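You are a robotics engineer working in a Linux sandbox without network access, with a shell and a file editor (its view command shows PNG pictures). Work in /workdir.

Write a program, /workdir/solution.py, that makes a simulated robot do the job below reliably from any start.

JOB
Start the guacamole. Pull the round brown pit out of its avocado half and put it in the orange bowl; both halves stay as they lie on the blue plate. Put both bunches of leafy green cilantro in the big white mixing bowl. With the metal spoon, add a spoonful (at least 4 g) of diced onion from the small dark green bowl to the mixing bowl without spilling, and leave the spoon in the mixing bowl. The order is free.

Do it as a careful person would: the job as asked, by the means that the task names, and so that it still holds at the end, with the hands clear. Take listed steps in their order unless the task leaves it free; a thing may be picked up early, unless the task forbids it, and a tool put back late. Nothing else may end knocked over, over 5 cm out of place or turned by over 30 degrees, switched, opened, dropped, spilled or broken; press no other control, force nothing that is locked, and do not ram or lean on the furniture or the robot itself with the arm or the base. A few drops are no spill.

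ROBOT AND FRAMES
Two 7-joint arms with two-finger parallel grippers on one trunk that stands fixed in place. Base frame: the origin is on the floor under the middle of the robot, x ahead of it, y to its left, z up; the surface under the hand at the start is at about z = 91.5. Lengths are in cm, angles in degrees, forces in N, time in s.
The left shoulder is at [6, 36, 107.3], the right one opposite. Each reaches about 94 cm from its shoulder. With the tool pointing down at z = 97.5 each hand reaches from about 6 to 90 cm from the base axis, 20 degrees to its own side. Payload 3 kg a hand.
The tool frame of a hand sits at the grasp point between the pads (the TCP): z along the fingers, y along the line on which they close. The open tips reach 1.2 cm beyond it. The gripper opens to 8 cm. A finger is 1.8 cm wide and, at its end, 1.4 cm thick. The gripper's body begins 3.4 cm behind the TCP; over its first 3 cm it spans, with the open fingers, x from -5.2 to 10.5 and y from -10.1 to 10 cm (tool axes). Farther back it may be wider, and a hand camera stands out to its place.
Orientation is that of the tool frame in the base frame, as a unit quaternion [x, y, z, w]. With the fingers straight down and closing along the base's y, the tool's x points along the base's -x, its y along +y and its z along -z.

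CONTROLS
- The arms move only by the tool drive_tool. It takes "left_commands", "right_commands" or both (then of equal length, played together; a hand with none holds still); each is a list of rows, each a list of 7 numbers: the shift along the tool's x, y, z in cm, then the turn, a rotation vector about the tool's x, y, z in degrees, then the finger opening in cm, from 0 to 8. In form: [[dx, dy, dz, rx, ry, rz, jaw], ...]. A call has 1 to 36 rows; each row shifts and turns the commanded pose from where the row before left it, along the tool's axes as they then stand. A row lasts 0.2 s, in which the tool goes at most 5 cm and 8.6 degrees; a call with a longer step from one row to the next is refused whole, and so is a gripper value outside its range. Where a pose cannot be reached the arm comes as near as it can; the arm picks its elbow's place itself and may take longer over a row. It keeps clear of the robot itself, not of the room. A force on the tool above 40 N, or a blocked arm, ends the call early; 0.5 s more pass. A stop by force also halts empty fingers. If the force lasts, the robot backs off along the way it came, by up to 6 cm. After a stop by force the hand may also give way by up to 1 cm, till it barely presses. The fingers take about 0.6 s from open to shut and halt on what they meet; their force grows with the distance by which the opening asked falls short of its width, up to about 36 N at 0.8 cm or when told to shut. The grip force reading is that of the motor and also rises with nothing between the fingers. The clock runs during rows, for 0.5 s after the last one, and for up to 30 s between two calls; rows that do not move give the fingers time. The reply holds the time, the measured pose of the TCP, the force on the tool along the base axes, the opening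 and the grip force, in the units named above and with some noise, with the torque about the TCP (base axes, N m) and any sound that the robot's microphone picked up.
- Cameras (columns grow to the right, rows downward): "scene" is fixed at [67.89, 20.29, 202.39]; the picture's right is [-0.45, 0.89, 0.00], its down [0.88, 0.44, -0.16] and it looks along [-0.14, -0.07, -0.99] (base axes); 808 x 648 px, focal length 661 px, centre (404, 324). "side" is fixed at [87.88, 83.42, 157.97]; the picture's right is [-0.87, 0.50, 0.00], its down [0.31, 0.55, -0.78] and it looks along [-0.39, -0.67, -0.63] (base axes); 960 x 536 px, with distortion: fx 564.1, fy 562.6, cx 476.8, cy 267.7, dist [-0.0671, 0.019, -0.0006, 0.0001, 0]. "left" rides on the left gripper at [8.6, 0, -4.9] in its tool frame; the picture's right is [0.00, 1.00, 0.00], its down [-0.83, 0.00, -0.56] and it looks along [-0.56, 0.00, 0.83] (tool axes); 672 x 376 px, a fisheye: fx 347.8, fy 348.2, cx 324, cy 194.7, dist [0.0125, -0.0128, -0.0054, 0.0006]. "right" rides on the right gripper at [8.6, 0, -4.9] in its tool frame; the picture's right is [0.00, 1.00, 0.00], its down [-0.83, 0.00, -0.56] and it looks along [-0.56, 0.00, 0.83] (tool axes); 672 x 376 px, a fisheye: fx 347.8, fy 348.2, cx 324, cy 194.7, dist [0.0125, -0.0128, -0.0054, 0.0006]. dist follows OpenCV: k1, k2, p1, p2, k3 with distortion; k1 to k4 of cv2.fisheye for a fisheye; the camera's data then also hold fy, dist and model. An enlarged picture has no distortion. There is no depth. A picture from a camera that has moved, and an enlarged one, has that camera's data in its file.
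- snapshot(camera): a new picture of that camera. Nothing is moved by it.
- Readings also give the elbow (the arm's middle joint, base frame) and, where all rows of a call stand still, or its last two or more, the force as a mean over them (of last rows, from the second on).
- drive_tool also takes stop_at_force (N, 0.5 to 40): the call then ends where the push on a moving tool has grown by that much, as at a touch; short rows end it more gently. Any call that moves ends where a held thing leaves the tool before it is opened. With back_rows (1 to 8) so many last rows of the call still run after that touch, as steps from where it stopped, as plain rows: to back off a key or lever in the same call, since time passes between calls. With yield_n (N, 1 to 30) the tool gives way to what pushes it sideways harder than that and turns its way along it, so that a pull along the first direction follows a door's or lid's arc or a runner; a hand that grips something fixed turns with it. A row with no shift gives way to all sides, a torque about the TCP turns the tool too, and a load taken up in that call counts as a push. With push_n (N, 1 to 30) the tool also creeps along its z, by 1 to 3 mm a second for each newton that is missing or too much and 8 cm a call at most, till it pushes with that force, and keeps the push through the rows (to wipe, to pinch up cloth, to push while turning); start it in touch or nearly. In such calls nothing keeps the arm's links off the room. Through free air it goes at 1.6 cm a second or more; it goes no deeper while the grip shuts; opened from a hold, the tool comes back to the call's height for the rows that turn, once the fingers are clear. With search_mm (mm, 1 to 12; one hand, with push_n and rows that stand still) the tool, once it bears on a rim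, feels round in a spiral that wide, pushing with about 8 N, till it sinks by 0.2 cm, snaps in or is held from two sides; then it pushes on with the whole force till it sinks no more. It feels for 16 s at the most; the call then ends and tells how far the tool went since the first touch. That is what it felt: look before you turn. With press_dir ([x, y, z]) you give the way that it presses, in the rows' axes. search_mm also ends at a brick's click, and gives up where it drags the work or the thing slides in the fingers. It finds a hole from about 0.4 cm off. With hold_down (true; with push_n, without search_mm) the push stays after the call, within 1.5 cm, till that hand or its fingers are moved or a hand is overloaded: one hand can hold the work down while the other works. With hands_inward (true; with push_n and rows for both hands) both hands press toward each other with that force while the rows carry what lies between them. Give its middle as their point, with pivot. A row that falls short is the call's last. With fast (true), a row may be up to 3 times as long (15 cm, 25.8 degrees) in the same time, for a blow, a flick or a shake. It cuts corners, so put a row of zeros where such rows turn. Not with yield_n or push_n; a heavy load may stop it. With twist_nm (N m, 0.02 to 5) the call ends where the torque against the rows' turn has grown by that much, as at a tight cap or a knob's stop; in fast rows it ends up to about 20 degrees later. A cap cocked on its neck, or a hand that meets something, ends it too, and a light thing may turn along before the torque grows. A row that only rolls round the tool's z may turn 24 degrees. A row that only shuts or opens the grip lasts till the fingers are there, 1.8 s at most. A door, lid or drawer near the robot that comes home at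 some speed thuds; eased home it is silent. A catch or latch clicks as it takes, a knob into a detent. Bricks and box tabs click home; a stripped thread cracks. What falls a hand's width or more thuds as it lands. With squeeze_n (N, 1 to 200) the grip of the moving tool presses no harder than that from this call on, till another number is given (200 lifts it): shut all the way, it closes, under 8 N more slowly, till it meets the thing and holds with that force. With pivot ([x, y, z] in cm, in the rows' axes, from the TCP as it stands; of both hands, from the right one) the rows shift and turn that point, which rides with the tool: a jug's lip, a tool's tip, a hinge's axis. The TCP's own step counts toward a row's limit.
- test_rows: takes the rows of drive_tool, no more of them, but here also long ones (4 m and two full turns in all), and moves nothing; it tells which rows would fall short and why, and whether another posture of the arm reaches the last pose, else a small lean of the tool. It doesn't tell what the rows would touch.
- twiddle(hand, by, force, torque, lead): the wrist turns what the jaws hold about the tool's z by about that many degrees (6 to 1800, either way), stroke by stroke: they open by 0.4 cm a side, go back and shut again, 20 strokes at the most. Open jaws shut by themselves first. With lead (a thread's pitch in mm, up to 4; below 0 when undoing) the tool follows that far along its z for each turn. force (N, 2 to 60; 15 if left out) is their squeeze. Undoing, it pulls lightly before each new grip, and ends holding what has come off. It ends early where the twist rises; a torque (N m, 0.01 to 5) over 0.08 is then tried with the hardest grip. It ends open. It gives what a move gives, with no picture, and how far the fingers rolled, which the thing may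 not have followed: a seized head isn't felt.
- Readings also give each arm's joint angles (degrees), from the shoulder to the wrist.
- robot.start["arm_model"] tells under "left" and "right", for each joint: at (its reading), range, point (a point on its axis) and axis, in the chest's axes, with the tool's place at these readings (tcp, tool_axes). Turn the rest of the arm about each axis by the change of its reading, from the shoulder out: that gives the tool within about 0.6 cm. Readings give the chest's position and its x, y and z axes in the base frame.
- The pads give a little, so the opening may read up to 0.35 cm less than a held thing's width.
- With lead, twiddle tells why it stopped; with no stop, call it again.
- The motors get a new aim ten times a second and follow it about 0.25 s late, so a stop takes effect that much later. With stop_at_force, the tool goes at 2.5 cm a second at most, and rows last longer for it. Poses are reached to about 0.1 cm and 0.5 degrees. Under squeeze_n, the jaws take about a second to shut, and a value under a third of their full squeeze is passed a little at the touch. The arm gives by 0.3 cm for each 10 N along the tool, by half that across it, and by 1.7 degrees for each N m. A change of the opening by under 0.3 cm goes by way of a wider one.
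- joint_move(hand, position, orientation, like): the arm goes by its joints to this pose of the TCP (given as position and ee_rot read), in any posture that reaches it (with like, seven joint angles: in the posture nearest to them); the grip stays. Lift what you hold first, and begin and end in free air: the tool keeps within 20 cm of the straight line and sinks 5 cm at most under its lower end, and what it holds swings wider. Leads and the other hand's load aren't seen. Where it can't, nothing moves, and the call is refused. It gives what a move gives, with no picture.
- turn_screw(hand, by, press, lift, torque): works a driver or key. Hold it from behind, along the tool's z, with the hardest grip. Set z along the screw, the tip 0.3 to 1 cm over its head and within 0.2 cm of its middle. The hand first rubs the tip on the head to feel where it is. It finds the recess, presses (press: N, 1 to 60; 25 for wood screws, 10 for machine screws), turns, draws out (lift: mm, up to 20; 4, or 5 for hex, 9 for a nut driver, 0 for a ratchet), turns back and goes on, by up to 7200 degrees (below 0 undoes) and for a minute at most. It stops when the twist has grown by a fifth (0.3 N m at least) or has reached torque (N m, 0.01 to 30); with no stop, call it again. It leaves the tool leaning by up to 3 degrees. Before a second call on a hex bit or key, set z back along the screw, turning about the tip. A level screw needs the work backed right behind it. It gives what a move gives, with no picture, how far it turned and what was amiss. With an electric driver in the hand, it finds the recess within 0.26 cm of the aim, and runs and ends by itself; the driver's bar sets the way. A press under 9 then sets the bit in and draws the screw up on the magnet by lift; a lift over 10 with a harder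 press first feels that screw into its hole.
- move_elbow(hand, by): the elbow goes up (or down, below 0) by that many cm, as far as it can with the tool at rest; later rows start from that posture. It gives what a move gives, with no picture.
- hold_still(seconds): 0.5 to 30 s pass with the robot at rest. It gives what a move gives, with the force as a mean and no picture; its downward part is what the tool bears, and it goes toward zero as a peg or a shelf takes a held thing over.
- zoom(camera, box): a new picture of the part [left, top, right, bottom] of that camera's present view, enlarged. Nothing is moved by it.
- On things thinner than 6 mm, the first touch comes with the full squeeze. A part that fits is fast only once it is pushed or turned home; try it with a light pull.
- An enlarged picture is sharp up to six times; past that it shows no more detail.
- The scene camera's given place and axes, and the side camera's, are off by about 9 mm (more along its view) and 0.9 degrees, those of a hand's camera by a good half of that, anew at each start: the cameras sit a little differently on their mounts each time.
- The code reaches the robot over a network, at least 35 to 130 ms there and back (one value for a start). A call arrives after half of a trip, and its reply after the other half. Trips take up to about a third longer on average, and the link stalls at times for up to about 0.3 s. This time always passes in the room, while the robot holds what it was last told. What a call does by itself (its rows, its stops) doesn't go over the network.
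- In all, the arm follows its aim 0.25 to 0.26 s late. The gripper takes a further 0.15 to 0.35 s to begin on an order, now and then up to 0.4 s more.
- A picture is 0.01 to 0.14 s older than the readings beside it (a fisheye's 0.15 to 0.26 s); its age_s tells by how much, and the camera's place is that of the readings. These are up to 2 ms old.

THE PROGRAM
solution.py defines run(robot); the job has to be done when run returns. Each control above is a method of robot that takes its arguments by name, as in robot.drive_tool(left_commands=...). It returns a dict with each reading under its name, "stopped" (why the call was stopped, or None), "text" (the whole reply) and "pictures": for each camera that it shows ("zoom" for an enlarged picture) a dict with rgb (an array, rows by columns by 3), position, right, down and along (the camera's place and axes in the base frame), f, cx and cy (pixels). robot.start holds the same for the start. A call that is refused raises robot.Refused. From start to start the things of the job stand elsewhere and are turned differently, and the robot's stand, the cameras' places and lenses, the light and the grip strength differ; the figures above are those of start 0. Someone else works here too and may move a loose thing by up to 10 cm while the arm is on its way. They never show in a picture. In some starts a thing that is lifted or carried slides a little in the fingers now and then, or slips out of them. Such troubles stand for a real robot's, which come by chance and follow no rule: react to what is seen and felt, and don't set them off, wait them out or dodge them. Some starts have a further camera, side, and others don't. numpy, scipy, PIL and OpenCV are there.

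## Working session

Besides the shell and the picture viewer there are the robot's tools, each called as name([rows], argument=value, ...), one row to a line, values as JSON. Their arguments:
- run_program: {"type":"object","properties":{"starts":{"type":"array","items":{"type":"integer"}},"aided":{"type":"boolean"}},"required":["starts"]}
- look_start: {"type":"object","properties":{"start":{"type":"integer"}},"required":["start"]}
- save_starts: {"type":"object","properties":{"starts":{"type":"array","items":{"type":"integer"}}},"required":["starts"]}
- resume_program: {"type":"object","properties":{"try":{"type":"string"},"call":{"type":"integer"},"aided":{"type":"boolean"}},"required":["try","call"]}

Start 0 reads:
time_s: 0.0
left_position: [42.56, 23.25, 131.3]
left_ee_rot: [0.001, 1.0, 0.0, 0.0]
left_force: [-0.4, 0.4, 0.6]
left_wrist_torque: [0.0, 0.01, -0.02]
left_gripper_width: 7.99
left_grip_force: 0.1
left_joint angles: [9.0, -27.7, 7.1, 110.4, 3.3, 97.1, 15.7]
left_elbow: [-1.51, 35.98, 138.9]
right_position: [54.15, -11.04, 123.17]
right_ee_rot: [0.0, 1.0, 0.0, 0.0]
right_force: [1.1, 0.3, -0.3]
right_wrist_torque: [0.0, 0.0, 0.01]
right_gripper_width: 7.99
right_grip_force: 0.1
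right_joint angles: [21.9, -3.3, 5.4, 98.8, 0.3, 84.5, 27.2]
right_elbow: [11.79, -33.06, 139.0]
chest position: [-0.01, -0.0, 107.29]
chest axes: [[1.0, -0.0004, 0.0], [0.0004, 1.0, 0.0], [0.0, 0.0, 1.0]]
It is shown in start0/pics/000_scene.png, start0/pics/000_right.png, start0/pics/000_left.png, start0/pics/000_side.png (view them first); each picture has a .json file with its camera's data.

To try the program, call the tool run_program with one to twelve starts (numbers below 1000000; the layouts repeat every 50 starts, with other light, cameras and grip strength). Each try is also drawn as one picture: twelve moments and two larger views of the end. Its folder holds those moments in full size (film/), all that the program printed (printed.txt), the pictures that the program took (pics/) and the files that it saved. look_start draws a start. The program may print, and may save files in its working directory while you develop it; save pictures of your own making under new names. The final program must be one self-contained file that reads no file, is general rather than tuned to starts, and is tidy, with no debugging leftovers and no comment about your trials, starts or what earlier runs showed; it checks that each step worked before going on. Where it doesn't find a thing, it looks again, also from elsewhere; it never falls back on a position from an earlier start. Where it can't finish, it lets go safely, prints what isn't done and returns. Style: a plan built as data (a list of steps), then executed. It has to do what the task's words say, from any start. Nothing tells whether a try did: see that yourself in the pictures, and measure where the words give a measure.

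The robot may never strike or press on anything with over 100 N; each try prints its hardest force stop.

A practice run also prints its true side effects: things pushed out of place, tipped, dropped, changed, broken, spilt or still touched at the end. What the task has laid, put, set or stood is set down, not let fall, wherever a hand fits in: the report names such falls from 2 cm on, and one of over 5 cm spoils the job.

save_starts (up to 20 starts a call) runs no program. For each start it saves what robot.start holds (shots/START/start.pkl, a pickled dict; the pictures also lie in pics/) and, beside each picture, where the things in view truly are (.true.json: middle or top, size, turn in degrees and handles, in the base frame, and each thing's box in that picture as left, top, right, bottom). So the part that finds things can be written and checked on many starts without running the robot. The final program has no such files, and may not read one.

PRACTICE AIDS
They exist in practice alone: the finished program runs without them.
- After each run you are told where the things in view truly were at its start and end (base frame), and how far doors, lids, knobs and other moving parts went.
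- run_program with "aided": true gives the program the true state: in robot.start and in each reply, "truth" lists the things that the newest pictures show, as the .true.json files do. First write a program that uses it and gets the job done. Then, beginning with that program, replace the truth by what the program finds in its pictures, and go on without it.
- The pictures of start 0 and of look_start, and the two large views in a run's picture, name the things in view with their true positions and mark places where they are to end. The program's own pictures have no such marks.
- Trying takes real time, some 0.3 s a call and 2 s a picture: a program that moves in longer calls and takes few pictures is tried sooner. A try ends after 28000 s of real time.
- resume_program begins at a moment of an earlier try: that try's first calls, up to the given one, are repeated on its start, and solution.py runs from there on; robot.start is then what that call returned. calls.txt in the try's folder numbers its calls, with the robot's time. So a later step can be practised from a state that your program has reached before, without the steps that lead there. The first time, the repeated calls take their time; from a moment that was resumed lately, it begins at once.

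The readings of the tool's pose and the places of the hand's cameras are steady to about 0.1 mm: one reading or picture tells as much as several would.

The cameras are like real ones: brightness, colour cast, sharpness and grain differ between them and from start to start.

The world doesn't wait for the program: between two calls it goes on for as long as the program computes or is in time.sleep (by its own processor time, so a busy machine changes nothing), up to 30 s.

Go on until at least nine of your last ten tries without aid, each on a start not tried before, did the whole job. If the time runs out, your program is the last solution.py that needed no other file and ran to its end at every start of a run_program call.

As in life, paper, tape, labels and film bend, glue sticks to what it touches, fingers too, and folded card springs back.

```bash
cd /workdir; ls -laR . | head -60; cat start0/pics/*.json; nproc; free -g; python3 -V; python3 -c "import cv2, scipy, numpy; print(cv2.__version__, scipy.__version__, numpy.__version__)"; pip list 2>/dev/null
```

```text
.:
total 16
drwxr-xr-x  4 agent agent 4096 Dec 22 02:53 .
drwxr-xr-x 22 root  root  4096 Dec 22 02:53 ..
drwxr-xr-x  2 agent agent 4096 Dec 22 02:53 pics
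drwxr-xr-x  3 agent agent 4096 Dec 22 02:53 start0

./pics:
total 8
drwxr-xr-x 2 agent agent 4096 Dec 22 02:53 .
drwxr-xr-x 4 agent agent 4096 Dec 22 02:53 ..

./start0:
total 12
drwxr-xr-x 3 agent agent 4096 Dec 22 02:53 .
drwxr-xr-x 4 agent agent 4096 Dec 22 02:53 ..
drwxr-xr-x 2 agent agent 4096 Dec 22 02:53 pics

./start0/pics:
total 2196
drwxr-xr-x 2 agent agent   4096 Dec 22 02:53 .
drwxr-xr-x 3 agent agent   4096 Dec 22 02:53 ..
-rw-r--r-- 1 agent agent    271 Jan  1  1970 000_left.json
-rw-r--r-- 1 agent agent 365291 Jan  1  1970 000_left.png
-rw-r--r-- 1 agent agent    272 Jan  1  1970 000_right.json
-rw-r--r-- 1 agent agent 368076 Jan  1  1970 000_right.png
-rw-r--r-- 1 agent agent    196 Jan  1  1970 000_scene.json
-rw-r--r-- 1 agent agent 754693 Jan  1  1970 000_scene.png
-rw-r--r-- 1 agent agent    272 Jan  1  1970 000_side.json
-rw-r--r-- 1 agent agent 728537 Jan  1  1970 000_side.png
{"position": [34.03, 23.21, 136.13], "right": [0.0007, 1.0, 0.0002], "down": [0.8277, -0.0007, 0.5611], "along": [0.5611, -0.0003, -0.8277], "f": 347.8, "cx": 324.0, "cy": 194.7, "fy": 348.2, "dist": [0.0125, -0.0128, -0.0054, 0.0006], "model": "fisheye", "age_s": 0.232}{"position": [45.54, -10.89, 128.08], "right": [0.0007, 1.0, 0.0001], "down": [0.8279, -0.0008, 0.5609], "along": [0.5609, -0.0003, -0.8279], "f": 347.8, "cx": 324.0, "cy": 194.7, "fy": 348.2, "dist": [0.0125, -0.0128, -0.0054, 0.0006], "model": "fisheye", "age_s": 0.216}{"position": [67.89, 20.29, 202.39], "right": [-0.4469, 0.8946, 0.0], "down": [0.8835, 0.4413, -0.1573], "along": [-0.1407, -0.0703, -0.9876], "f": 661.2, "cx": 404.0, "cy": 324.0, "age_s": 0.105}{"position": [87.88, 83.42, 157.97], "right": [-0.8669, 0.4984, 0.0], "down": [0.3141, 0.5463, -0.7764], "along": [-0.387, -0.6731, -0.6302], "f": 564.1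, "cx": 476.8, "cy": 267.7, "fy": 562.6, "dist": [-0.0671, 0.019, -0.0006, 0.0001, 0], "model": "radial", "age_s": 0.08}2
               total        used        free      shared  buff/cache   available
Mem:               3           0           3           0           0           3
Swap:              0           0           0
Python 3.13.15
4.12.0 1.16.1 2.3.5
```

View /workdir/start0/pics/000_scene.png

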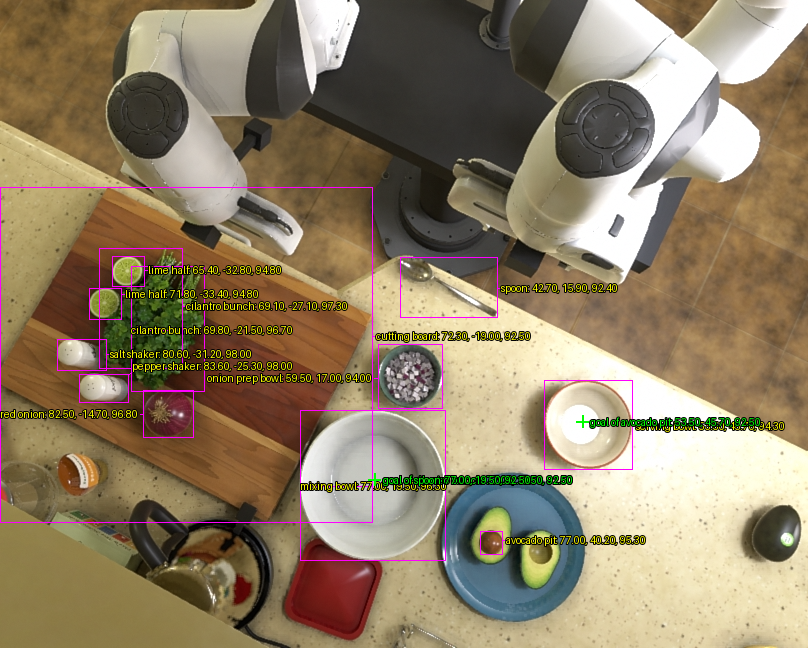

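View /workdir/start0/pics/000_right.png

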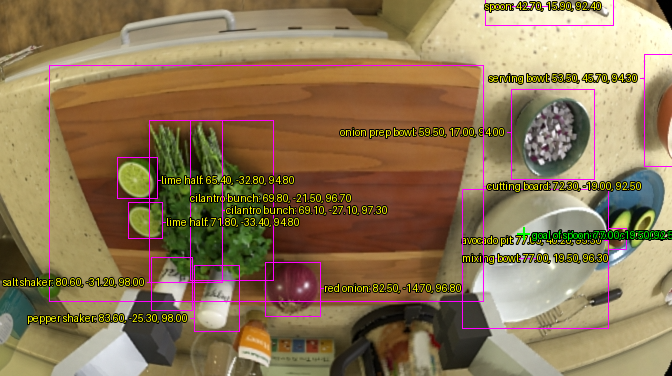

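View /workdir/start0/pics/000_left.png

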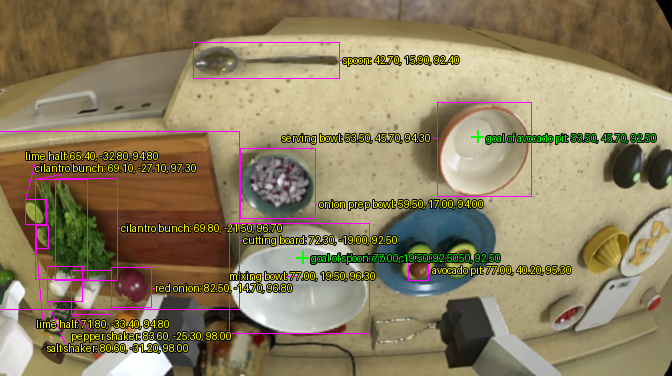

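View /workdir/start0/pics/000_side.png

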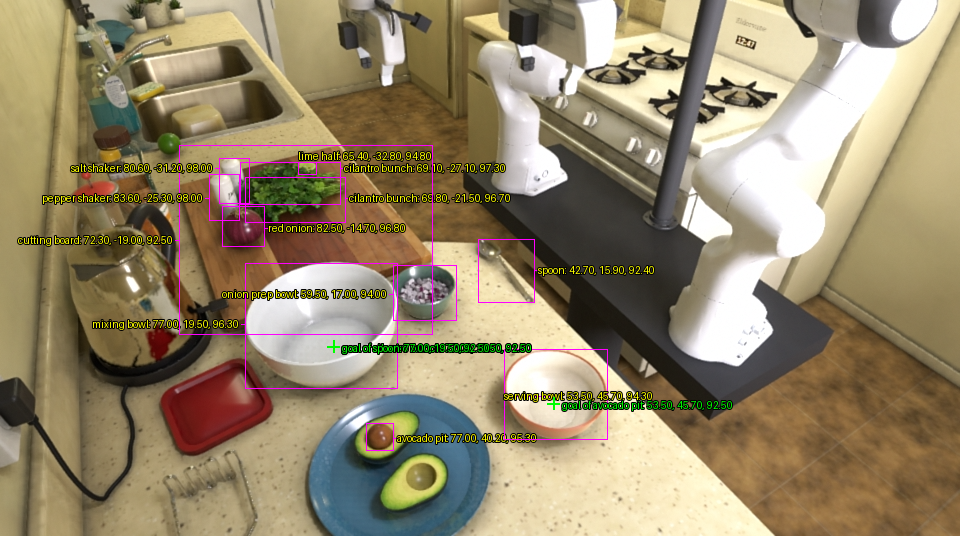

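save_starts(starts=[0,1,2,3,4,5,6,7,8,9,10,11,12,13,14,15,16,17,18,19])

```text
shots/0: start.pkl, pics/000_scene.true.json, pics/000_right.true.json, pics/000_left.true.json, pics/000_side.true.json
shots/1: start.pkl, pics/000_scene.true.json, pics/000_right.true.json, pics/000_left.true.json, pics/000_side.true.json
shots/2: start.pkl, pics/000_scene.true.json, pics/000_right.true.json, pics/000_left.true.json, pics/000_side.true.json
shots/3: start.pkl, pics/000_scene.true.json, pics/000_right.true.json, pics/000_left.true.json, pics/000_side.true.json
shots/4: start.pkl, pics/000_scene.true.json, pics/000_right.true.json, pics/000_left.true.json, pics/000_side.true.json
shots/5: start.pkl, pics/000_scene.true.json, pics/000_right.true.json, pics/000_left.true.json, pics/000_side.true.json
shots/6: start.pkl, pics/000_scene.true.json, pics/000_right.true.json, pics/000_left.true.json, pics/000_side.true.json
shots/7: start.pkl, pics/000_scene.true.json, pics/000_right.true.json, pics/000_left.true.json, pics/000_side.true.json
shots/8: start.pkl, pics/000_scene.true.json, pics/000_right.true.json, pics/000_left.true.json, pics/000_side.true.json
shots/9: start.pkl, pics/000_scene.true.json, pics/000_right.true.json, pics/000_left.true.json, pics/000_side.true.json
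shots/10: start.pkl, pics/000_scene.true.json, pics/000_right.true.json, pics/000_left.true.json, pics/000_side.true.json
shots/11: start.pkl, pics/000_scene.true.json, pics/000_right.true.json, pics/000_left.true.json, pics/000_side.true.json
shots/12: start.pkl, pics/000_scene.true.json, pics/000_right.true.json, pics/000_left.true.json, pics/000_side.true.json
shots/13: start.pkl, pics/000_scene.true.json, pics/000_right.true.json, pics/000_left.true.json, pics/000_side.true.json
shots/14: start.pkl, pics/000_scene.true.json, pics/000_right.true.json, pics/000_left.true.json, pics/000_side.true.json
shots/15: start.pkl, pics/000_scene.true.json, pics/000_right.true.json, pics/000_left.true.json, pics/000_side.true.json
shots/16: start.pkl, pics/000_scene.true.json, pics/000_right.true.json, pics/000_left.true.json, pics/000_side.true.json
shots/17: start.pkl, pics/000_scene.true.json, pics/000_right.true.json, pics/000_left.true.json, pics/000_side.true.json
shots/18: start.pkl, pics/000_scene.true.json, pics/000_right.true.json, pics/000_left.true.json, pics/000_side.true.json
shots/19: start.pkl, pics/000_scene.true.json, pics/000_right.true.json, pics/000_left.true.json, pics/000_side.true.json
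```

```bash
cd /workdir; ls -la shots/0 shots/0/pics; cat shots/0/pics/000_scene.true.json; echo; python3 -c "
import pickle
d=pickle.load(open('shots/0/start.pkl','rb'))
for k,v in d.items():
    if k=='pictures':
        for c,p in v.items(): print(c,{kk:(vv if kk!='rgb' else vv.shape) for kk,vv in p.items()})
    else: print(k,v)
"
```

```text
shots/0:
total 4540
drwxr-xr-x  3 agent agent    4096 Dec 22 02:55 .
drwxr-xr-x 22 agent agent    4096 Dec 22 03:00 ..
drwxr-xr-x  2 agent agent    4096 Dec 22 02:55 pics
-rw-r--r--  1 agent agent 4635811 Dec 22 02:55 start.pkl

shots/0/pics:
total 2204
drwxr-xr-x 2 agent agent   4096 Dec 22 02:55 .
drwxr-xr-x 3 agent agent   4096 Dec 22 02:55 ..
-rw-r--r-- 1 agent agent    271 Jan  1  1970 000_left.json
-rw-r--r-- 1 agent agent 350660 Jan  1  1970 000_left.png
-rw-r--r-- 1 agent agent   2184 Jan  1  1970 000_left.true.json
-rw-r--r-- 1 agent agent    272 Jan  1  1970 000_right.json
-rw-r--r-- 1 agent agent 359696 Jan  1  1970 000_right.png
-rw-r--r-- 1 agent agent   2191 Jan  1  1970 000_right.true.json
-rw-r--r-- 1 agent agent    196 Jan  1  1970 000_scene.json
-rw-r--r-- 1 agent agent 762759 Jan  1  1970 000_scene.png
-rw-r--r-- 1 agent agent   2190 Jan  1  1970 000_scene.true.json
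-rw-r--r-- 1 agent agent    272 Jan  1  1970 000_side.json
-rw-r--r-- 1 agent agent 733623 Jan  1  1970 000_side.png
-rw-r--r-- 1 agent agent   2167 Jan  1  1970 000_side.true.json
{"time_s": 0.0, "things": [{"name": "avocado pit", "centre": [77.0, 40.2, 95.3], "size": [3.5, 3.5, 3.8], "yaw": 180.0, "tilt": 0, "foot_top_z": [93.4, 97.2], "box": [480, 531, 502, 554]}, {"name": "serving bowl", "centre": [53.5, 45.7, 94.3], "size": [14.0, 13.6, 5.6], "yaw": 121.0, "tilt": 0, "foot_top_z": [91.5, 97.1], "box": [544, 380, 632, 469]}, {"name": "cilantro bunch", "centre": [69.8, -21.5, 96.7], "size": [20.8, 7.4, 6.3], "yaw": 180.0, "tilt": 0, "foot_top_z": [93.5, 99.8], "box": [131, 266, 204, 391]}, {"name": "mixing bowl", "centre": [77.0, 19.5, 96.3], "size": [22.0, 22.0, 9.6], "yaw": 180.0, "tilt": 0, "foot_top_z": [91.5, 101.1], "box": [300, 410, 445, 560]}, {"name": "cilantro bunch", "centre": [69.1, -27.1, 97.3], "size": [20.2, 5.6, 7.5], "yaw": 180.0, "tilt": 0, "foot_top_z": [93.5, 101.0], "box": [99, 248, 182, 368]}, {"name": "spoon", "centre": [42.7, 15.9, 92.4], "size": [18.9, 3.9, 1.8], "yaw": -93.0, "tilt": 0, "foot_top_z": [91.5, 93.3], "handles": [[42.8, 18.5, 92.3]], "box": [400, 257, 497, 317]}, {"name": "onion prep bowl", "centre": [59.5, 17.0, 94.0], "size": [10.4, 10.1, 5.1], "yaw": 180.0, "tilt": 0, "foot_top_z": [91.5, 96.6], "box": [378, 344, 442, 408]}, {"name": "cutting board", "centre": [72.3, -19.0, 92.5], "size": [37.7, 51.5, 2.0], "yaw": -179.0, "tilt": 0, "foot_top_z": [91.5, 93.5], "box": [0, 187, 372, 522]}, {"name": "lime half", "centre": [65.4, -32.8, 94.8], "size": [5.1, 5.1, 2.7], "yaw": -140.0, "tilt": 0, "foot_top_z": [93.5, 96.2], "box": [112, 256, 144, 286]}, {"name": "red onion", "centre": [82.5, -14.7, 96.8], "size": [7.5, 7.5, 6.5], "yaw":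 -160.0, "tilt": 0, "foot_top_z": [93.5, 100.0], "box": [143, 390, 193, 437]}, {"name": "lime half", "centre": [71.8, -33.4, 94.8], "size": [5.1, 5.1, 2.7], "yaw": 180.0, "tilt": 0, "foot_top_z": [93.5, 96.2], "box": [89, 288, 121, 319]}, {"name": "pepper shaker", "centre": [83.6, -25.3, 98.0], "size": [4.0, 4.0, 9.1], "yaw": -95.0, "tilt": 0, "foot_top_z": [93.5, 102.6], "box": [79, 374, 128, 402]}, {"name": "salt shaker", "centre": [80.6, -31.2, 98.0], "size": [4.0, 4.0, 9.1], "yaw": -95.0, "tilt": 0, "foot_top_z": [93.5, 102.6], "box": [57, 339, 106, 370]}]}
stopped None
text time_s: 0.0
left_position: [42.56, 23.25, 131.3]
left_ee_rot: [0.001, 1.0, 0.0, 0.0]
left_force: [-0.4, 0.4, 0.6]
left_wrist_torque: [0.0, 0.01, -0.02]
left_gripper_width: 7.99
left_grip_force: 0.1
left_joint angles: [9.0, -27.7, 7.1, 110.4, 3.3, 97.1, 15.7]
left_elbow: [-1.51, 35.98, 138.9]
right_position: [54.15, -11.04, 123.17]
right_ee_rot: [0.0, 1.0, 0.0, 0.0]
right_force: [1.1, 0.3, -0.3]
right_wrist_torque: [0.0, 0.0, 0.01]
right_gripper_width: 7.99
right_grip_force: 0.1
right_joint angles: [21.9, -3.3, 5.4, 98.8, 0.3, 84.5, 27.2]
right_elbow: [11.79, -33.06, 139.0]
chest position: [-0.01, -0.0, 107.29]
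chest axes: [[1.0, -0.0004, 0.0], [0.0004, 1.0, 0.0], [0.0, 0.0, 1.0]]
time_s 0.0
left_position [42.56, 23.25, 131.3]
left_ee_rot [0.001, 1.0, 0.0, 0.0]
left_force [-0.4, 0.4, 0.6]
left_wrist_torque [0.0, 0.01, -0.02]
left_gripper_width 7.99
left_grip_force 0.1
left_joint angles [9.0, -27.7, 7.1, 110.4, 3.3, 97.1, 15.7]
left_elbow [-1.51, 35.98, 138.9]
right_position [54.15, -11.04, 123.17]
right_ee_rot [0.0, 1.0, 0.0, 0.0]
right_force [1.1, 0.3, -0.3]
right_wrist_torque [0.0, 0.0, 0.01]
right_gripper_width 7.99
right_grip_force 0.1
right_joint angles [21.9, -3.3, 5.4, 98.8, 0.3, 84.5, 27.2]
right_elbow [11.79, -33.06, 139.0]
chest position [-0.01, -0.0, 107.29]
chest axes [[1.0, -0.0004, 0.0], [0.0004, 1.0, 0.0], [0.0, 0.0, 1.0]]
scene {'position': array([ 67.89,  20.29, 202.39]), 'right': array([-0.4469,  0.8946,  0.    ]), 'down': array([ 0.8835,  0.4413, -0.1573]), 'along': array([-0.1407, -0.0703, -0.9876]), 'f': 661.2, 'cx': 404.0, 'cy': 324.0, 'age_s': 0.105, 'rgb': (648, 808, 3)}
right {'position': array([ 45.54, -10.89, 128.08]), 'right': array([7.e-04, 1.e+00, 1.e-04]), 'down': array([ 8.279e-01, -8.000e-04,  5.609e-01]), 'along': array([ 5.609e-01, -3.000e-04, -8.279e-01]), 'f': 347.8, 'cx': 324.0, 'cy': 194.7, 'fy': 348.2, 'dist': array([ 0.0125, -0.0128, -0.0054,  0.0006]), 'model': 'fisheye', 'age_s': 0.216, 'rgb': (376, 672, 3)}
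left {'position': array([ 34.03,  23.21, 136.13]), 'right': array([7.e-04, 1.e+00, 2.e-04]), 'down': array([ 8.277e-01, -7.000e-04,  5.611e-01]), 'along': array([ 5.611e-01, -3.000e-04, -8.277e-01]), 'f': 347.8, 'cx': 324.0, 'cy': 194.7, 'fy': 348.2, 'dist': array([ 0.0125, -0.0128, -0.0054,  0.0006]), 'model': 'fisheye', 'age_s': 0.232, 'rgb': (376, 672, 3)}
side {'position': array([ 87.88,  83.42, 157.97]), 'right': array([-0.8669,  0.4984,  0.    ]), 'down': array([ 0.3141,  0.5463, -0.7764]), 'along': array([-0.387 , -0.6731, -0.6302]), 'f': 564.1, 'cx': 476.8, 'cy': 267.7, 'fy': 562.6, 'dist': array([-0.0671,  0.019 , -0.0006,  0.0001,  0.    ]), 'model': 'radial', 'age_s': 0.08, 'rgb': (536, 960, 3)}
arm_model {'left': {'at': [8.98, -27.66, 7.12, 110.4, 3.32, 97.06, 15.67], 'range': [[-164.0, 164.0], [-99.0, 99.0], [-164.0, 164.0], [6.0, 174.0], [-164.0, 164.0], [-33.0, 179.0], [-209.0, 119.0]], 'point': [[6.0, 36.0, 0.0], [6.0, 36.0, 0.0], [-8.49, 38.29, 27.99], [-1.49, 36.15, 31.79], [34.1, 25.65, 44.69], [34.1, 25.65, 44.69], [42.57, 23.27, 33.99]], 'axis': [[0.0, 0.0, -1.0], [0.156, 0.9878, 0.0], [0.4585, -0.0724, -0.8857], [0.2632, 0.963, 0.0575], [-0.9554, 0.2685, -0.123], [0.2706, 0.9627, 0.0], [-0.0001, 0.0, 1.0]], 'slides': [False, False, False, False, False, False, False], 'tcp': [42.57, 23.27, 23.99], 'tool_axes': [[-1.0, 0.0005, -0.0001], [0.0005, 1.0, 0.0], [0.0001, 0.0, -1.0]]}, 'right': {'at': [21.87, -3.3, 5.36, 98.75, 0.31, 84.53, 27.22], 'range': [[-164.0, 164.0], [-99.0, 99.0], [-164.0, 164.0], [6.0, 174.0], [-164.0, 164.0], [-33.0, 179.0], [-209.0, 119.0]], 'point': [[6.0, -36.0, 0.0], [6.0, -36.0, 0.0], [4.31, -36.68, 31.55], [11.64, -32.91, 32.02], [46.31, -15.04, 36.57], [46.31, -15.04, 36.57], [54.14, -11.02, 25.87]], 'axis': [[0.0, 0.0, 1.0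], [-0.3726, 0.928, 0.0], [-0.0534, -0.0214, 0.9983], [-0.4575, 0.8892, -0.0054], [0.8854, 0.4549, -0.0953], [-0.457, 0.8895, 0.0], [0.0, -0.0001, -1.0]], 'slides': [False, False, False, False, False, False, False], 'tcp': [54.14, -11.02, 15.87], 'tool_axes': [[-1.0, 0.0004, 0.0], [0.0004, 1.0, -0.0001], [0.0, -0.0001, -1.0]]}}
```

```bash
cd /workdir; mkdir -p dev; cat > dev/mont.py <<'E'
import sys, cv2, numpy as np
def montage(files, out, cols=3, w=660):
    ims=[]
    for f in files:
        im=cv2.imread(f) if isinstance(f,str) else f
        h=int(im.shape[0]*w/im.shape[1])
        im=cv2.resize(im,(w,h),interpolation=cv2.INTER_AREA)
        if isinstance(f,str): cv2.putText(im,f[-34:],(5,15),0,0.5,(0,255,255),1)
        ims.append(im)
    H=max(i.shape[0] for i in ims)
    ims=[np.pad(i,((0,H-i.shape[0]),(0,0),(0,0))) for i in ims]
    while len(ims)%cols: ims.append(np.zeros_like(ims[0]))
    cv2.imwrite(out,np.vstack([np.hstack(ims[i:i+cols]) for i in range(0,len(ims),cols)]))
if __name__=='__main__':
    montage(sys.argv[4:],sys.argv[1],int(sys.argv[2]),int(sys.argv[3]))
E
python3 dev/mont.py dev/m1.png 3 660 shots/{1,2,3,4,5,6,7,8,9}/pics/000_scene.png
python3 dev/mont.py dev/m2.png 3 660 shots/{10,11,12,13,14,15,16,17,18}/pics/000_scene.png
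python3 - <<'E'
import json,pickle,glob
for s in range(20):
    d=pickle.load(open(f'shots/{s}/start.pkl','rb'))
    T={}
    for c in d['pictures']:
        for t in json.load(open(f'shots/{s}/pics/000_{c}.true.json'))['things']:
            T[(t['name'],tuple(t['centre']))]=t
    print(s,list(d['pictures']),d['left_position'],d['right_position'],d['chest position'],d['pictures']['scene']['position'])
    for k in sorted(T):
        t=T[k]
        if t['name'] in('avocado pit','serving bowl','cilantro bunch','mixing bowl','spoon','onion prep bowl','cutting board'): print('    ',t['name'],t['centre'],t['size'],t['yaw'],t['tilt'])
E
```

```text
0 ['scene', 'right', 'left', 'side'] [42.56, 23.25, 131.3] [54.15, -11.04, 123.17] [-0.01, -0.0, 107.29] [ 67.89  20.29 202.39]
     avocado pit [77.0, 40.2, 95.3] [3.5, 3.5, 3.8] 180.0 0
     cilantro bunch [69.1, -27.1, 97.3] [20.2, 5.6, 7.5] 180.0 0
     cilantro bunch [69.8, -21.5, 96.7] [20.8, 7.4, 6.3] 180.0 0
     cutting board [72.3, -19.0, 92.5] [37.7, 51.5, 2.0] -179.0 0
     mixing bowl [77.0, 19.5, 96.3] [22.0, 22.0, 9.6] 180.0 0
     onion prep bowl [59.5, 17.0, 94.0] [10.4, 10.1, 5.1] 180.0 0
     serving bowl [53.5, 45.7, 94.3] [14.0, 13.6, 5.6] 121.0 0
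     spoon [42.7, 15.9, 92.4] [18.9, 3.9, 1.8] -93.0 0
1 ['scene', 'right', 'left', 'side'] [50.65, 27.14, 130.39] [52.29, -18.71, 123.02] [-0.01, 0.0, 107.28] [ 52.36 -28.47 194.62]
     avocado pit [72.0, 35.2, 95.3] [3.5, 3.5, 3.8] 180.0 0
     cilantro bunch [64.1, -32.1, 97.3] [20.2, 5.6, 7.5] 180.0 0
     cilantro bunch [64.8, -26.5, 96.7] [20.8, 7.4, 6.3] 180.0 0
     cutting board [67.3, -24.0, 92.5] [37.7, 51.5, 2.0] -179.0 0
     mixing bowl [72.0, 14.5, 96.3] [22.0, 22.0, 9.6] 180.0 0
     onion prep bowl [54.5, 12.0, 94.0] [10.4, 10.1, 5.1] 180.0 0
     serving bowl [44.5, 38.6, 94.3] [14.0, 13.6, 5.6] 139.0 0
     spoon [42.2, 13.0, 92.4] [18.9, 3.9, 1.8] -84.0 0
2 ['scene', 'right', 'left', 'side'] [41.53, 32.73, 126.49] [55.69, -5.81, 124.04] [0.0, -0.0, 107.32] [ 61.71 -12.12 199.89]
     avocado pit [77.0, 40.2, 95.3] [3.5, 3.5, 3.8] 180.0 0
     cilantro bunch [69.1, -27.1, 97.3] [20.2, 5.6, 7.5] 180.0 0
     cilantro bunch [69.8, -21.5, 96.7] [20.8, 7.4, 6.3] -180.0 0
     cutting board [72.4, -19.0, 92.5] [37.7, 51.5, 2.0] -179.0 0
     mixing bowl [77.0, 19.5, 96.3] [22.0, 22.0, 9.6] -180.0 0
     onion prep bowl [59.5, 17.0, 94.0] [10.4, 10.1, 5.1] -180.0 0
     serving bowl [54.2, 49.3, 94.3] [14.0, 13.6, 5.6] 89.0 0
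     spoon [43.5, 19.8, 92.4] [18.9, 3.9, 1.8] 71.0 0
3 ['scene', 'right', 'left', 'side'] [54.17, 26.63, 131.77] [45.72, -16.19, 132.48] [0.01, -0.01, 107.3] [ 50.94  -9.65 201.6 ]
     avocado pit [77.0, 35.2, 95.3] [3.5, 3.5, 3.8] 180.0 0
     cilantro bunch [69.1, -32.1, 97.3] [20.2, 5.6, 7.5] 180.0 0
     cilantro bunch [69.8, -26.5, 96.7] [20.8, 7.4, 6.3] 180.0 0
     mixing bowl [77.0, 14.5, 96.3] [22.0, 22.0, 9.6] 180.0 0
     onion prep bowl [59.5, 12.0, 94.0] [10.4, 10.1, 5.1] 180.0 0
     serving bowl [51.5, 39.0, 94.3] [14.0, 13.6, 5.6] -13.0 0
     spoon [41.9, 15.7, 92.4] [18.9, 3.9, 1.8] -88.0 0
4 ['scene', 'right', 'left', 'side'] [55.25, 22.97, 126.29] [52.22, -17.83, 131.1] [0.0, 0.01, 107.3] [ 76.04  29.32 198.92]
     avocado pit [77.0, 30.2, 95.3] [3.5, 3.5, 3.8] 180.0 0
     cilantro bunch [69.1, -37.1, 97.3] [20.2, 5.6, 7.5] 180.0 0
     cilantro bunch [69.8, -31.5, 96.7] [20.8, 7.4, 6.3] 180.0 0
     cutting board [72.3, -29.0, 92.5] [37.7, 51.5, 2.0] -179.0 0
     mixing bowl [77.0, 9.5, 96.3] [22.0, 22.0, 9.6] 180.0 0
     onion prep bowl [58.5, 7.4, 94.0] [10.4, 10.1, 5.1] -92.0 0
     serving bowl [52.3, 40.2, 94.3] [14.0, 13.6, 5.6] 21.0 0
     spoon [49.0, 13.0, 92.4] [18.9, 3.9, 1.8] -90.0 0
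5 ['scene', 'right', 'left', 'side'] [40.95, -2.92, 133.18] [44.44, -47.22, 132.62] [-0.0, 0.01, 107.29] [ 40.15 -39.69 204.22]
     avocado pit [79.3, -29.6, 95.3] [3.5, 3.5, 3.8] 135.0 0
     cilantro bunch [26.2, -71.6, 97.3] [20.2, 5.6, 7.5] 135.0 0
     cilantro bunch [30.6, -68.1, 96.7] [20.8, 7.4, 6.3] 135.0 0
     mixing bowl [64.7, -44.2, 96.3] [22.0, 22.0, 9.6] 135.0 0
     onion prep bowl [50.6, -33.6, 94.0] [10.4, 10.1, 5.1] 135.0 0
     serving bowl [66.0, -0.8, 94.3] [14.0, 13.6, 5.6] -127.0 0
     spoon [41.5, -21.6, 92.4] [18.9, 3.9, 1.8] -115.0 0
6 ['scene', 'right', 'left', 'side'] [43.81, 20.81, 131.25] [47.17, -11.31, 131.64] [-0.01, -0.0, 107.3] [ 75.85  35.38 229.6 ]
     avocado pit [72.0, 35.2, 95.3] [3.5, 3.5, 3.8] 180.0 0
     cilantro bunch [64.1, -32.1, 97.3] [20.2, 5.6, 7.5] 180.0 0
     cilantro bunch [64.8, -26.5, 96.7] [20.8, 7.4, 6.3] -180.0 0
     mixing bowl [72.0, 14.5, 96.3] [22.0, 22.0, 9.6] -180.0 0
     onion prep bowl [54.5, 12.0, 94.0] [10.4, 10.1, 5.1] -180.0 0
     serving bowl [50.0, 38.0, 94.3] [14.0, 13.6, 5.6] -180.0 0
     spoon [40.3, 10.3, 92.4] [18.9, 3.9, 1.8] -119.0 0
7 ['scene', 'right', 'left', 'side'] [58.06, 36.7, 124.95] [46.23, -14.75, 132.58] [0.01, 0.01, 107.3] [ 56.94  -1.47 201.65]
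     avocado pit [72.0, 35.2, 95.3] [3.5, 3.5, 3.8] 180.0 0
     cilantro bunch [64.1, -32.1, 97.3] [20.2, 5.6, 7.5] 180.0 0
     cilantro bunch [64.8, -26.5, 96.7] [20.8, 7.4, 6.3] -180.0 0
     mixing bowl [72.0, 14.5, 96.3] [22.0, 22.0, 9.6] -180.0 0
     onion prep bowl [54.5, 12.0, 94.0] [10.4, 10.1, 5.1] -180.0 0
     serving bowl [45.2, 31.8, 94.3] [14.0, 13.6, 5.6] -20.0 0
     spoon [40.9, 8.5, 92.4] [18.9, 3.9, 1.8] 111.0 0
8 ['scene', 'right', 'left', 'side'] [61.22, 32.81, 128.34] [50.18, -14.29, 128.52] [0.01, -0.01, 107.3] [ 42.85 -19.14 201.07]
     avocado pit [72.0, 35.2, 95.3] [3.5, 3.5, 3.8] 180.0 0
     cilantro bunch [64.1, -32.1, 97.3] [20.2, 5.6, 7.5] 180.0 0
     cilantro bunch [64.8, -26.5, 96.7] [20.8, 7.4, 6.3] 180.0 0
     cutting board [67.3, -24.0, 92.5] [37.7, 51.5, 2.0] -179.0 0
     mixing bowl [72.0, 14.5, 96.3] [22.0, 22.0, 9.6] 180.0 0
     onion prep bowl [54.5, 12.0, 94.0] [10.4, 10.1, 5.1] 180.0 0
     serving bowl [47.8, 45.0, 94.3] [14.0, 13.6, 5.6] -31.0 0
     spoon [36.9, 15.8, 92.4] [18.9, 3.9, 1.8] -87.0 0
9 ['scene', 'right', 'left', 'side'] [53.56, 39.45, 131.9] [51.73, -8.49, 124.11] [0.01, -0.01, 107.3] [ 51.91   4.32 203.06]
     avocado pit [77.0, 40.2, 95.3] [3.5, 3.5, 3.8] 180.0 0
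     cilantro bunch [69.1, -27.1, 97.3] [20.2, 5.6, 7.5] 180.0 0
     cilantro bunch [69.8, -21.5, 96.7] [20.8, 7.4, 6.3] 180.0 0
     cutting board [72.3, -19.0, 92.5] [37.7, 51.5, 2.0] -179.0 0
     mixing bowl [77.0, 19.5, 96.3] [22.0, 22.0, 9.6] 180.0 0
     onion prep bowl [59.5, 17.0, 94.0] [10.4, 10.1, 5.1] 180.0 0
     serving bowl [50.5, 46.3, 94.3] [14.0, 13.6, 5.6] -31.0 0
     spoon [45.8, 23.6, 92.4] [18.9, 3.9, 1.8] -107.0 0
10 ['scene', 'right', 'left', 'side'] [46.13, 31.56, 129.88] [47.15, -11.49, 129.26] [0.0, 0.01, 107.31] [ 65.87  18.58 204.46]
     avocado pit [77.0, 35.2, 95.3] [3.5, 3.5, 3.8] 180.0 0
     cilantro bunch [69.1, -32.1, 97.3] [20.2, 5.6, 7.5] 180.0 0
     cilantro bunch [69.8, -26.5, 96.7] [20.8, 7.4, 6.3] 180.0 0
     mixing bowl [77.0, 14.5, 96.3] [22.0, 22.0, 9.6] 180.0 0
     onion prep bowl [59.5, 12.0, 94.0] [10.4, 10.1, 5.1] 180.0 0
     serving bowl [53.4, 45.5, 94.3] [14.0, 13.6, 5.6] 143.0 0
     spoon [48.4, 13.7, 92.4] [18.9, 3.9, 1.8] 84.0 0
11 ['scene', 'right', 'left', 'side'] [44.93, 26.17, 124.21] [52.13, -23.23, 128.99] [0.01, 0.02, 107.31] [ 69.95 -33.29 193.7 ]
     avocado pit [77.0, 30.2, 95.3] [3.5, 3.5, 3.8] 180.0 0
     cilantro bunch [69.1, -37.1, 97.3] [20.2, 5.6, 7.5] 180.0 0
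     cilantro bunch [69.8, -31.5, 96.7] [20.8, 7.4, 6.3] 180.0 0
     cutting board [72.3, -29.0, 92.5] [37.7, 51.5, 2.0] -179.0 0
     mixing bowl [77.0, 9.5, 96.3] [22.0, 22.0, 9.6] 180.0 0
     onion prep bowl [59.5, 7.0, 94.0] [10.4, 10.1, 5.1] 180.0 0
     serving bowl [53.2, 29.0, 94.3] [14.0, 13.6, 5.6] 171.0 0
     spoon [46.3, 6.5, 92.4] [18.9, 3.9, 1.8] 69.0 0
12 ['scene', 'right', 'left', 'side'] [57.27, 31.51, 126.28] [57.98, -17.24, 129.94] [0.0, 0.02, 107.3] [ 34.52 -20.56 199.95]
     avocado pit [77.0, 30.2, 95.3] [3.5, 3.5, 3.8] 180.0 0
     cilantro bunch [69.1, -37.1, 97.3] [20.2, 5.6, 7.5] 180.0 0
     cilantro bunch [69.8, -31.5, 96.7] [20.8, 7.4, 6.3] 180.0 0
     cutting board [72.3, -29.0, 92.5] [37.7, 51.5, 2.0] -179.0 0
     mixing bowl [77.0, 9.5, 96.3] [22.0, 22.0, 9.6] 180.0 0
     onion prep bowl [59.5, 7.0, 94.0] [10.4, 10.1, 5.1] 180.0 0
     serving bowl [51.8, 41.6, 94.3] [14.0, 13.6, 5.6] 27.0 0
     spoon [45.4, 13.8, 92.4] [18.9, 3.9, 1.8] -107.0 0
13 ['scene', 'right', 'left', 'side'] [40.72, -5.29, 133.22] [34.31, -41.5, 130.92] [-0.02, -0.02, 107.31] [ 40.09 -37.98 203.12]
     avocado pit [75.8, -26.0, 95.3] [3.5, 3.5, 3.8] 135.0 0
     cilantro bunch [22.6, -68.0, 97.3] [20.2, 5.6, 7.5] 135.0 0
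     cilantro bunch [27.1, -64.6, 96.7] [20.8, 7.4, 6.3] 135.0 0
     cutting board [30.7, -64.6, 92.5] [37.7, 51.5, 2.0] 136.0 0
     mixing bowl [61.2, -40.7, 96.3] [22.0, 22.0, 9.6] 135.0 0
     onion prep bowl [47.0, -30.1, 94.0] [10.4, 10.1, 5.1] 135.0 0
     serving bowl [63.0, -2.1, 94.3] [14.0, 13.6, 5.6] -26.0 0
     spoon [41.6, -16.4, 92.4] [18.9, 3.9, 1.8] -108.0 0
14 ['scene', 'right', 'left', 'side'] [54.63, 29.78, 125.8] [52.56, -13.73, 132.53] [-0.02, 0.01, 107.3] [ 56.23 -13.64 200.66]
     avocado pit [72.0, 35.2, 95.3] [3.5, 3.5, 3.8] 180.0 0
     cilantro bunch [64.1, -32.1, 97.3] [20.2, 5.6, 7.5] 180.0 0
     cilantro bunch [64.8, -26.5, 96.7] [20.8, 7.4, 6.3] 180.0 0
     cutting board [67.3, -24.0, 92.5] [37.7, 51.5, 2.0] -179.0 0
     mixing bowl [72.0, 14.5, 96.3] [22.0, 22.0, 9.6] 180.0 0
     onion prep bowl [54.5, 12.0, 94.0] [10.4, 10.1, 5.1] 180.0 0
     serving bowl [46.1, 42.1, 94.3] [14.0, 13.6, 5.6] 134.0 0
     spoon [44.0, 18.0, 92.4] [18.9, 3.9, 1.8] -90.0 0
15 ['scene', 'right', 'left', 'side'] [52.06, 30.21, 129.96] [46.18, -14.87, 132.6] [0.0, -0.0, 107.31] [ 48.02 -21.14 198.79]
     avocado pit [77.0, 35.2, 95.3] [3.5, 3.5, 3.8] 180.0 0
     cilantro bunch [69.1, -32.1, 97.3] [20.2, 5.6, 7.5] 180.0 0
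     cilantro bunch [69.8, -26.5, 96.7] [20.8, 7.4, 6.3] -180.0 0
     mixing bowl [77.0, 14.5, 96.3] [22.0, 22.0, 9.6] -180.0 0
     onion prep bowl [58.3, 14.9, 94.0] [10.4, 10.1, 5.1] -71.0 0
     serving bowl [49.2, 44.0, 94.3] [14.0, 13.6, 5.6] -116.0 0
     spoon [45.0, 14.5, 92.4] [18.9, 3.9, 1.8] 71.0 0
16 ['scene', 'right', 'left', 'side'] [52.24, 34.34, 129.83] [56.85, -16.42, 127.61] [0.01, 0.01, 107.32] [ 53.71 -22.37 198.35]
     avocado pit [72.0, 35.2, 95.3] [3.5, 3.5, 3.8] 180.0 0
     cilantro bunch [64.1, -32.1, 97.3] [20.2, 5.6, 7.5] 180.0 0
     cilantro bunch [64.8, -26.5, 96.7] [20.8, 7.4, 6.3] 180.0 0
     cutting board [67.3, -24.0, 92.5] [37.7, 51.5, 2.0] -179.0 0
     mixing bowl [72.0, 14.5, 96.3] [22.0, 22.0, 9.6] 180.0 0
     onion prep bowl [54.5, 12.0, 94.0] [10.4, 10.1, 5.1] 180.0 0
     serving bowl [48.3, 42.6, 94.3] [14.0, 13.6, 5.6] -112.0 0
     spoon [40.5, 20.7, 92.4] [18.9, 3.9, 1.8] -82.0 0
17 ['scene', 'right', 'left', 'side'] [57.48, 33.61, 126.28] [47.75, -8.53, 125.13] [0.01, 0.01, 107.31] [ 61.9  -19.3  197.31]
     avocado pit [77.0, 40.2, 95.3] [3.5, 3.5, 3.8] 180.0 0
     cilantro bunch [69.1, -27.1, 97.3] [20.2, 5.6, 7.5] 180.0 0
     cilantro bunch [69.8, -21.5, 96.7] [20.8, 7.4, 6.3] 180.0 0
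     cutting board [72.3, -19.0, 92.5] [37.7, 51.5, 2.0] -179.0 0
     mixing bowl [77.0, 19.5, 96.3] [22.0, 22.0, 9.6] 180.0 0
     onion prep bowl [59.5, 17.0, 94.0] [10.4, 10.1, 5.1] 180.0 0
     serving bowl [51.5, 48.0, 94.3] [14.0, 13.6, 5.6] 64.0 0
     spoon [49.1, 27.6, 92.4] [18.9, 3.9, 1.8] -102.0 0
18 ['scene', 'right', 'left', 'side'] [46.98, 32.67, 128.0] [48.3, -4.59, 129.56] [0.01, -0.01, 107.3] [ 66.39  29.68 202.3 ]
     avocado pit [77.0, 40.2, 95.3] [3.5, 3.5, 3.8] 180.0 0
     cilantro bunch [69.1, -27.1, 97.3] [20.2, 5.6, 7.5] 180.0 0
     cilantro bunch [69.8, -21.5, 96.7] [20.8, 7.4, 6.3] 180.0 0
     mixing bowl [77.0, 19.5, 96.3] [22.0, 22.0, 9.6] 180.0 0
     onion prep bowl [59.5, 17.0, 94.0] [10.4, 10.1, 5.1] 180.0 0
     serving bowl [48.0, 49.5, 94.3] [14.0, 13.6, 5.6] -83.0 0
     spoon [42.7, 21.0, 92.4] [18.9, 3.9, 1.8] 91.0 0
19 ['scene', 'right', 'left', 'side'] [43.0, 35.46, 128.47] [59.43, -17.25, 123.38] [-0.01, 0.0, 107.29] [ 62.17   1.88 201.95]
     avocado pit [77.0, 40.2, 95.3] [3.5, 3.5, 3.8] 180.0 0
     cilantro bunch [69.1, -27.1, 97.3] [20.2, 5.6, 7.5] 180.0 0
     cilantro bunch [69.8, -21.5, 96.7] [20.8, 7.4, 6.3] 180.0 0
     cutting board [72.3, -19.0, 92.5] [37.7, 51.5, 2.0] -179.0 0
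     mixing bowl [77.0, 19.5, 96.3] [22.0, 22.0, 9.6] 180.0 0
     onion prep bowl [59.5, 17.0, 94.0] [10.4, 10.1, 5.1] 180.0 0
     serving bowl [46.2, 44.5, 94.3] [14.0, 13.6, 5.6] -79.0 0
     spoon [43.0, 18.0, 92.4] [18.9, 3.9, 1.8] -95.0 0
```

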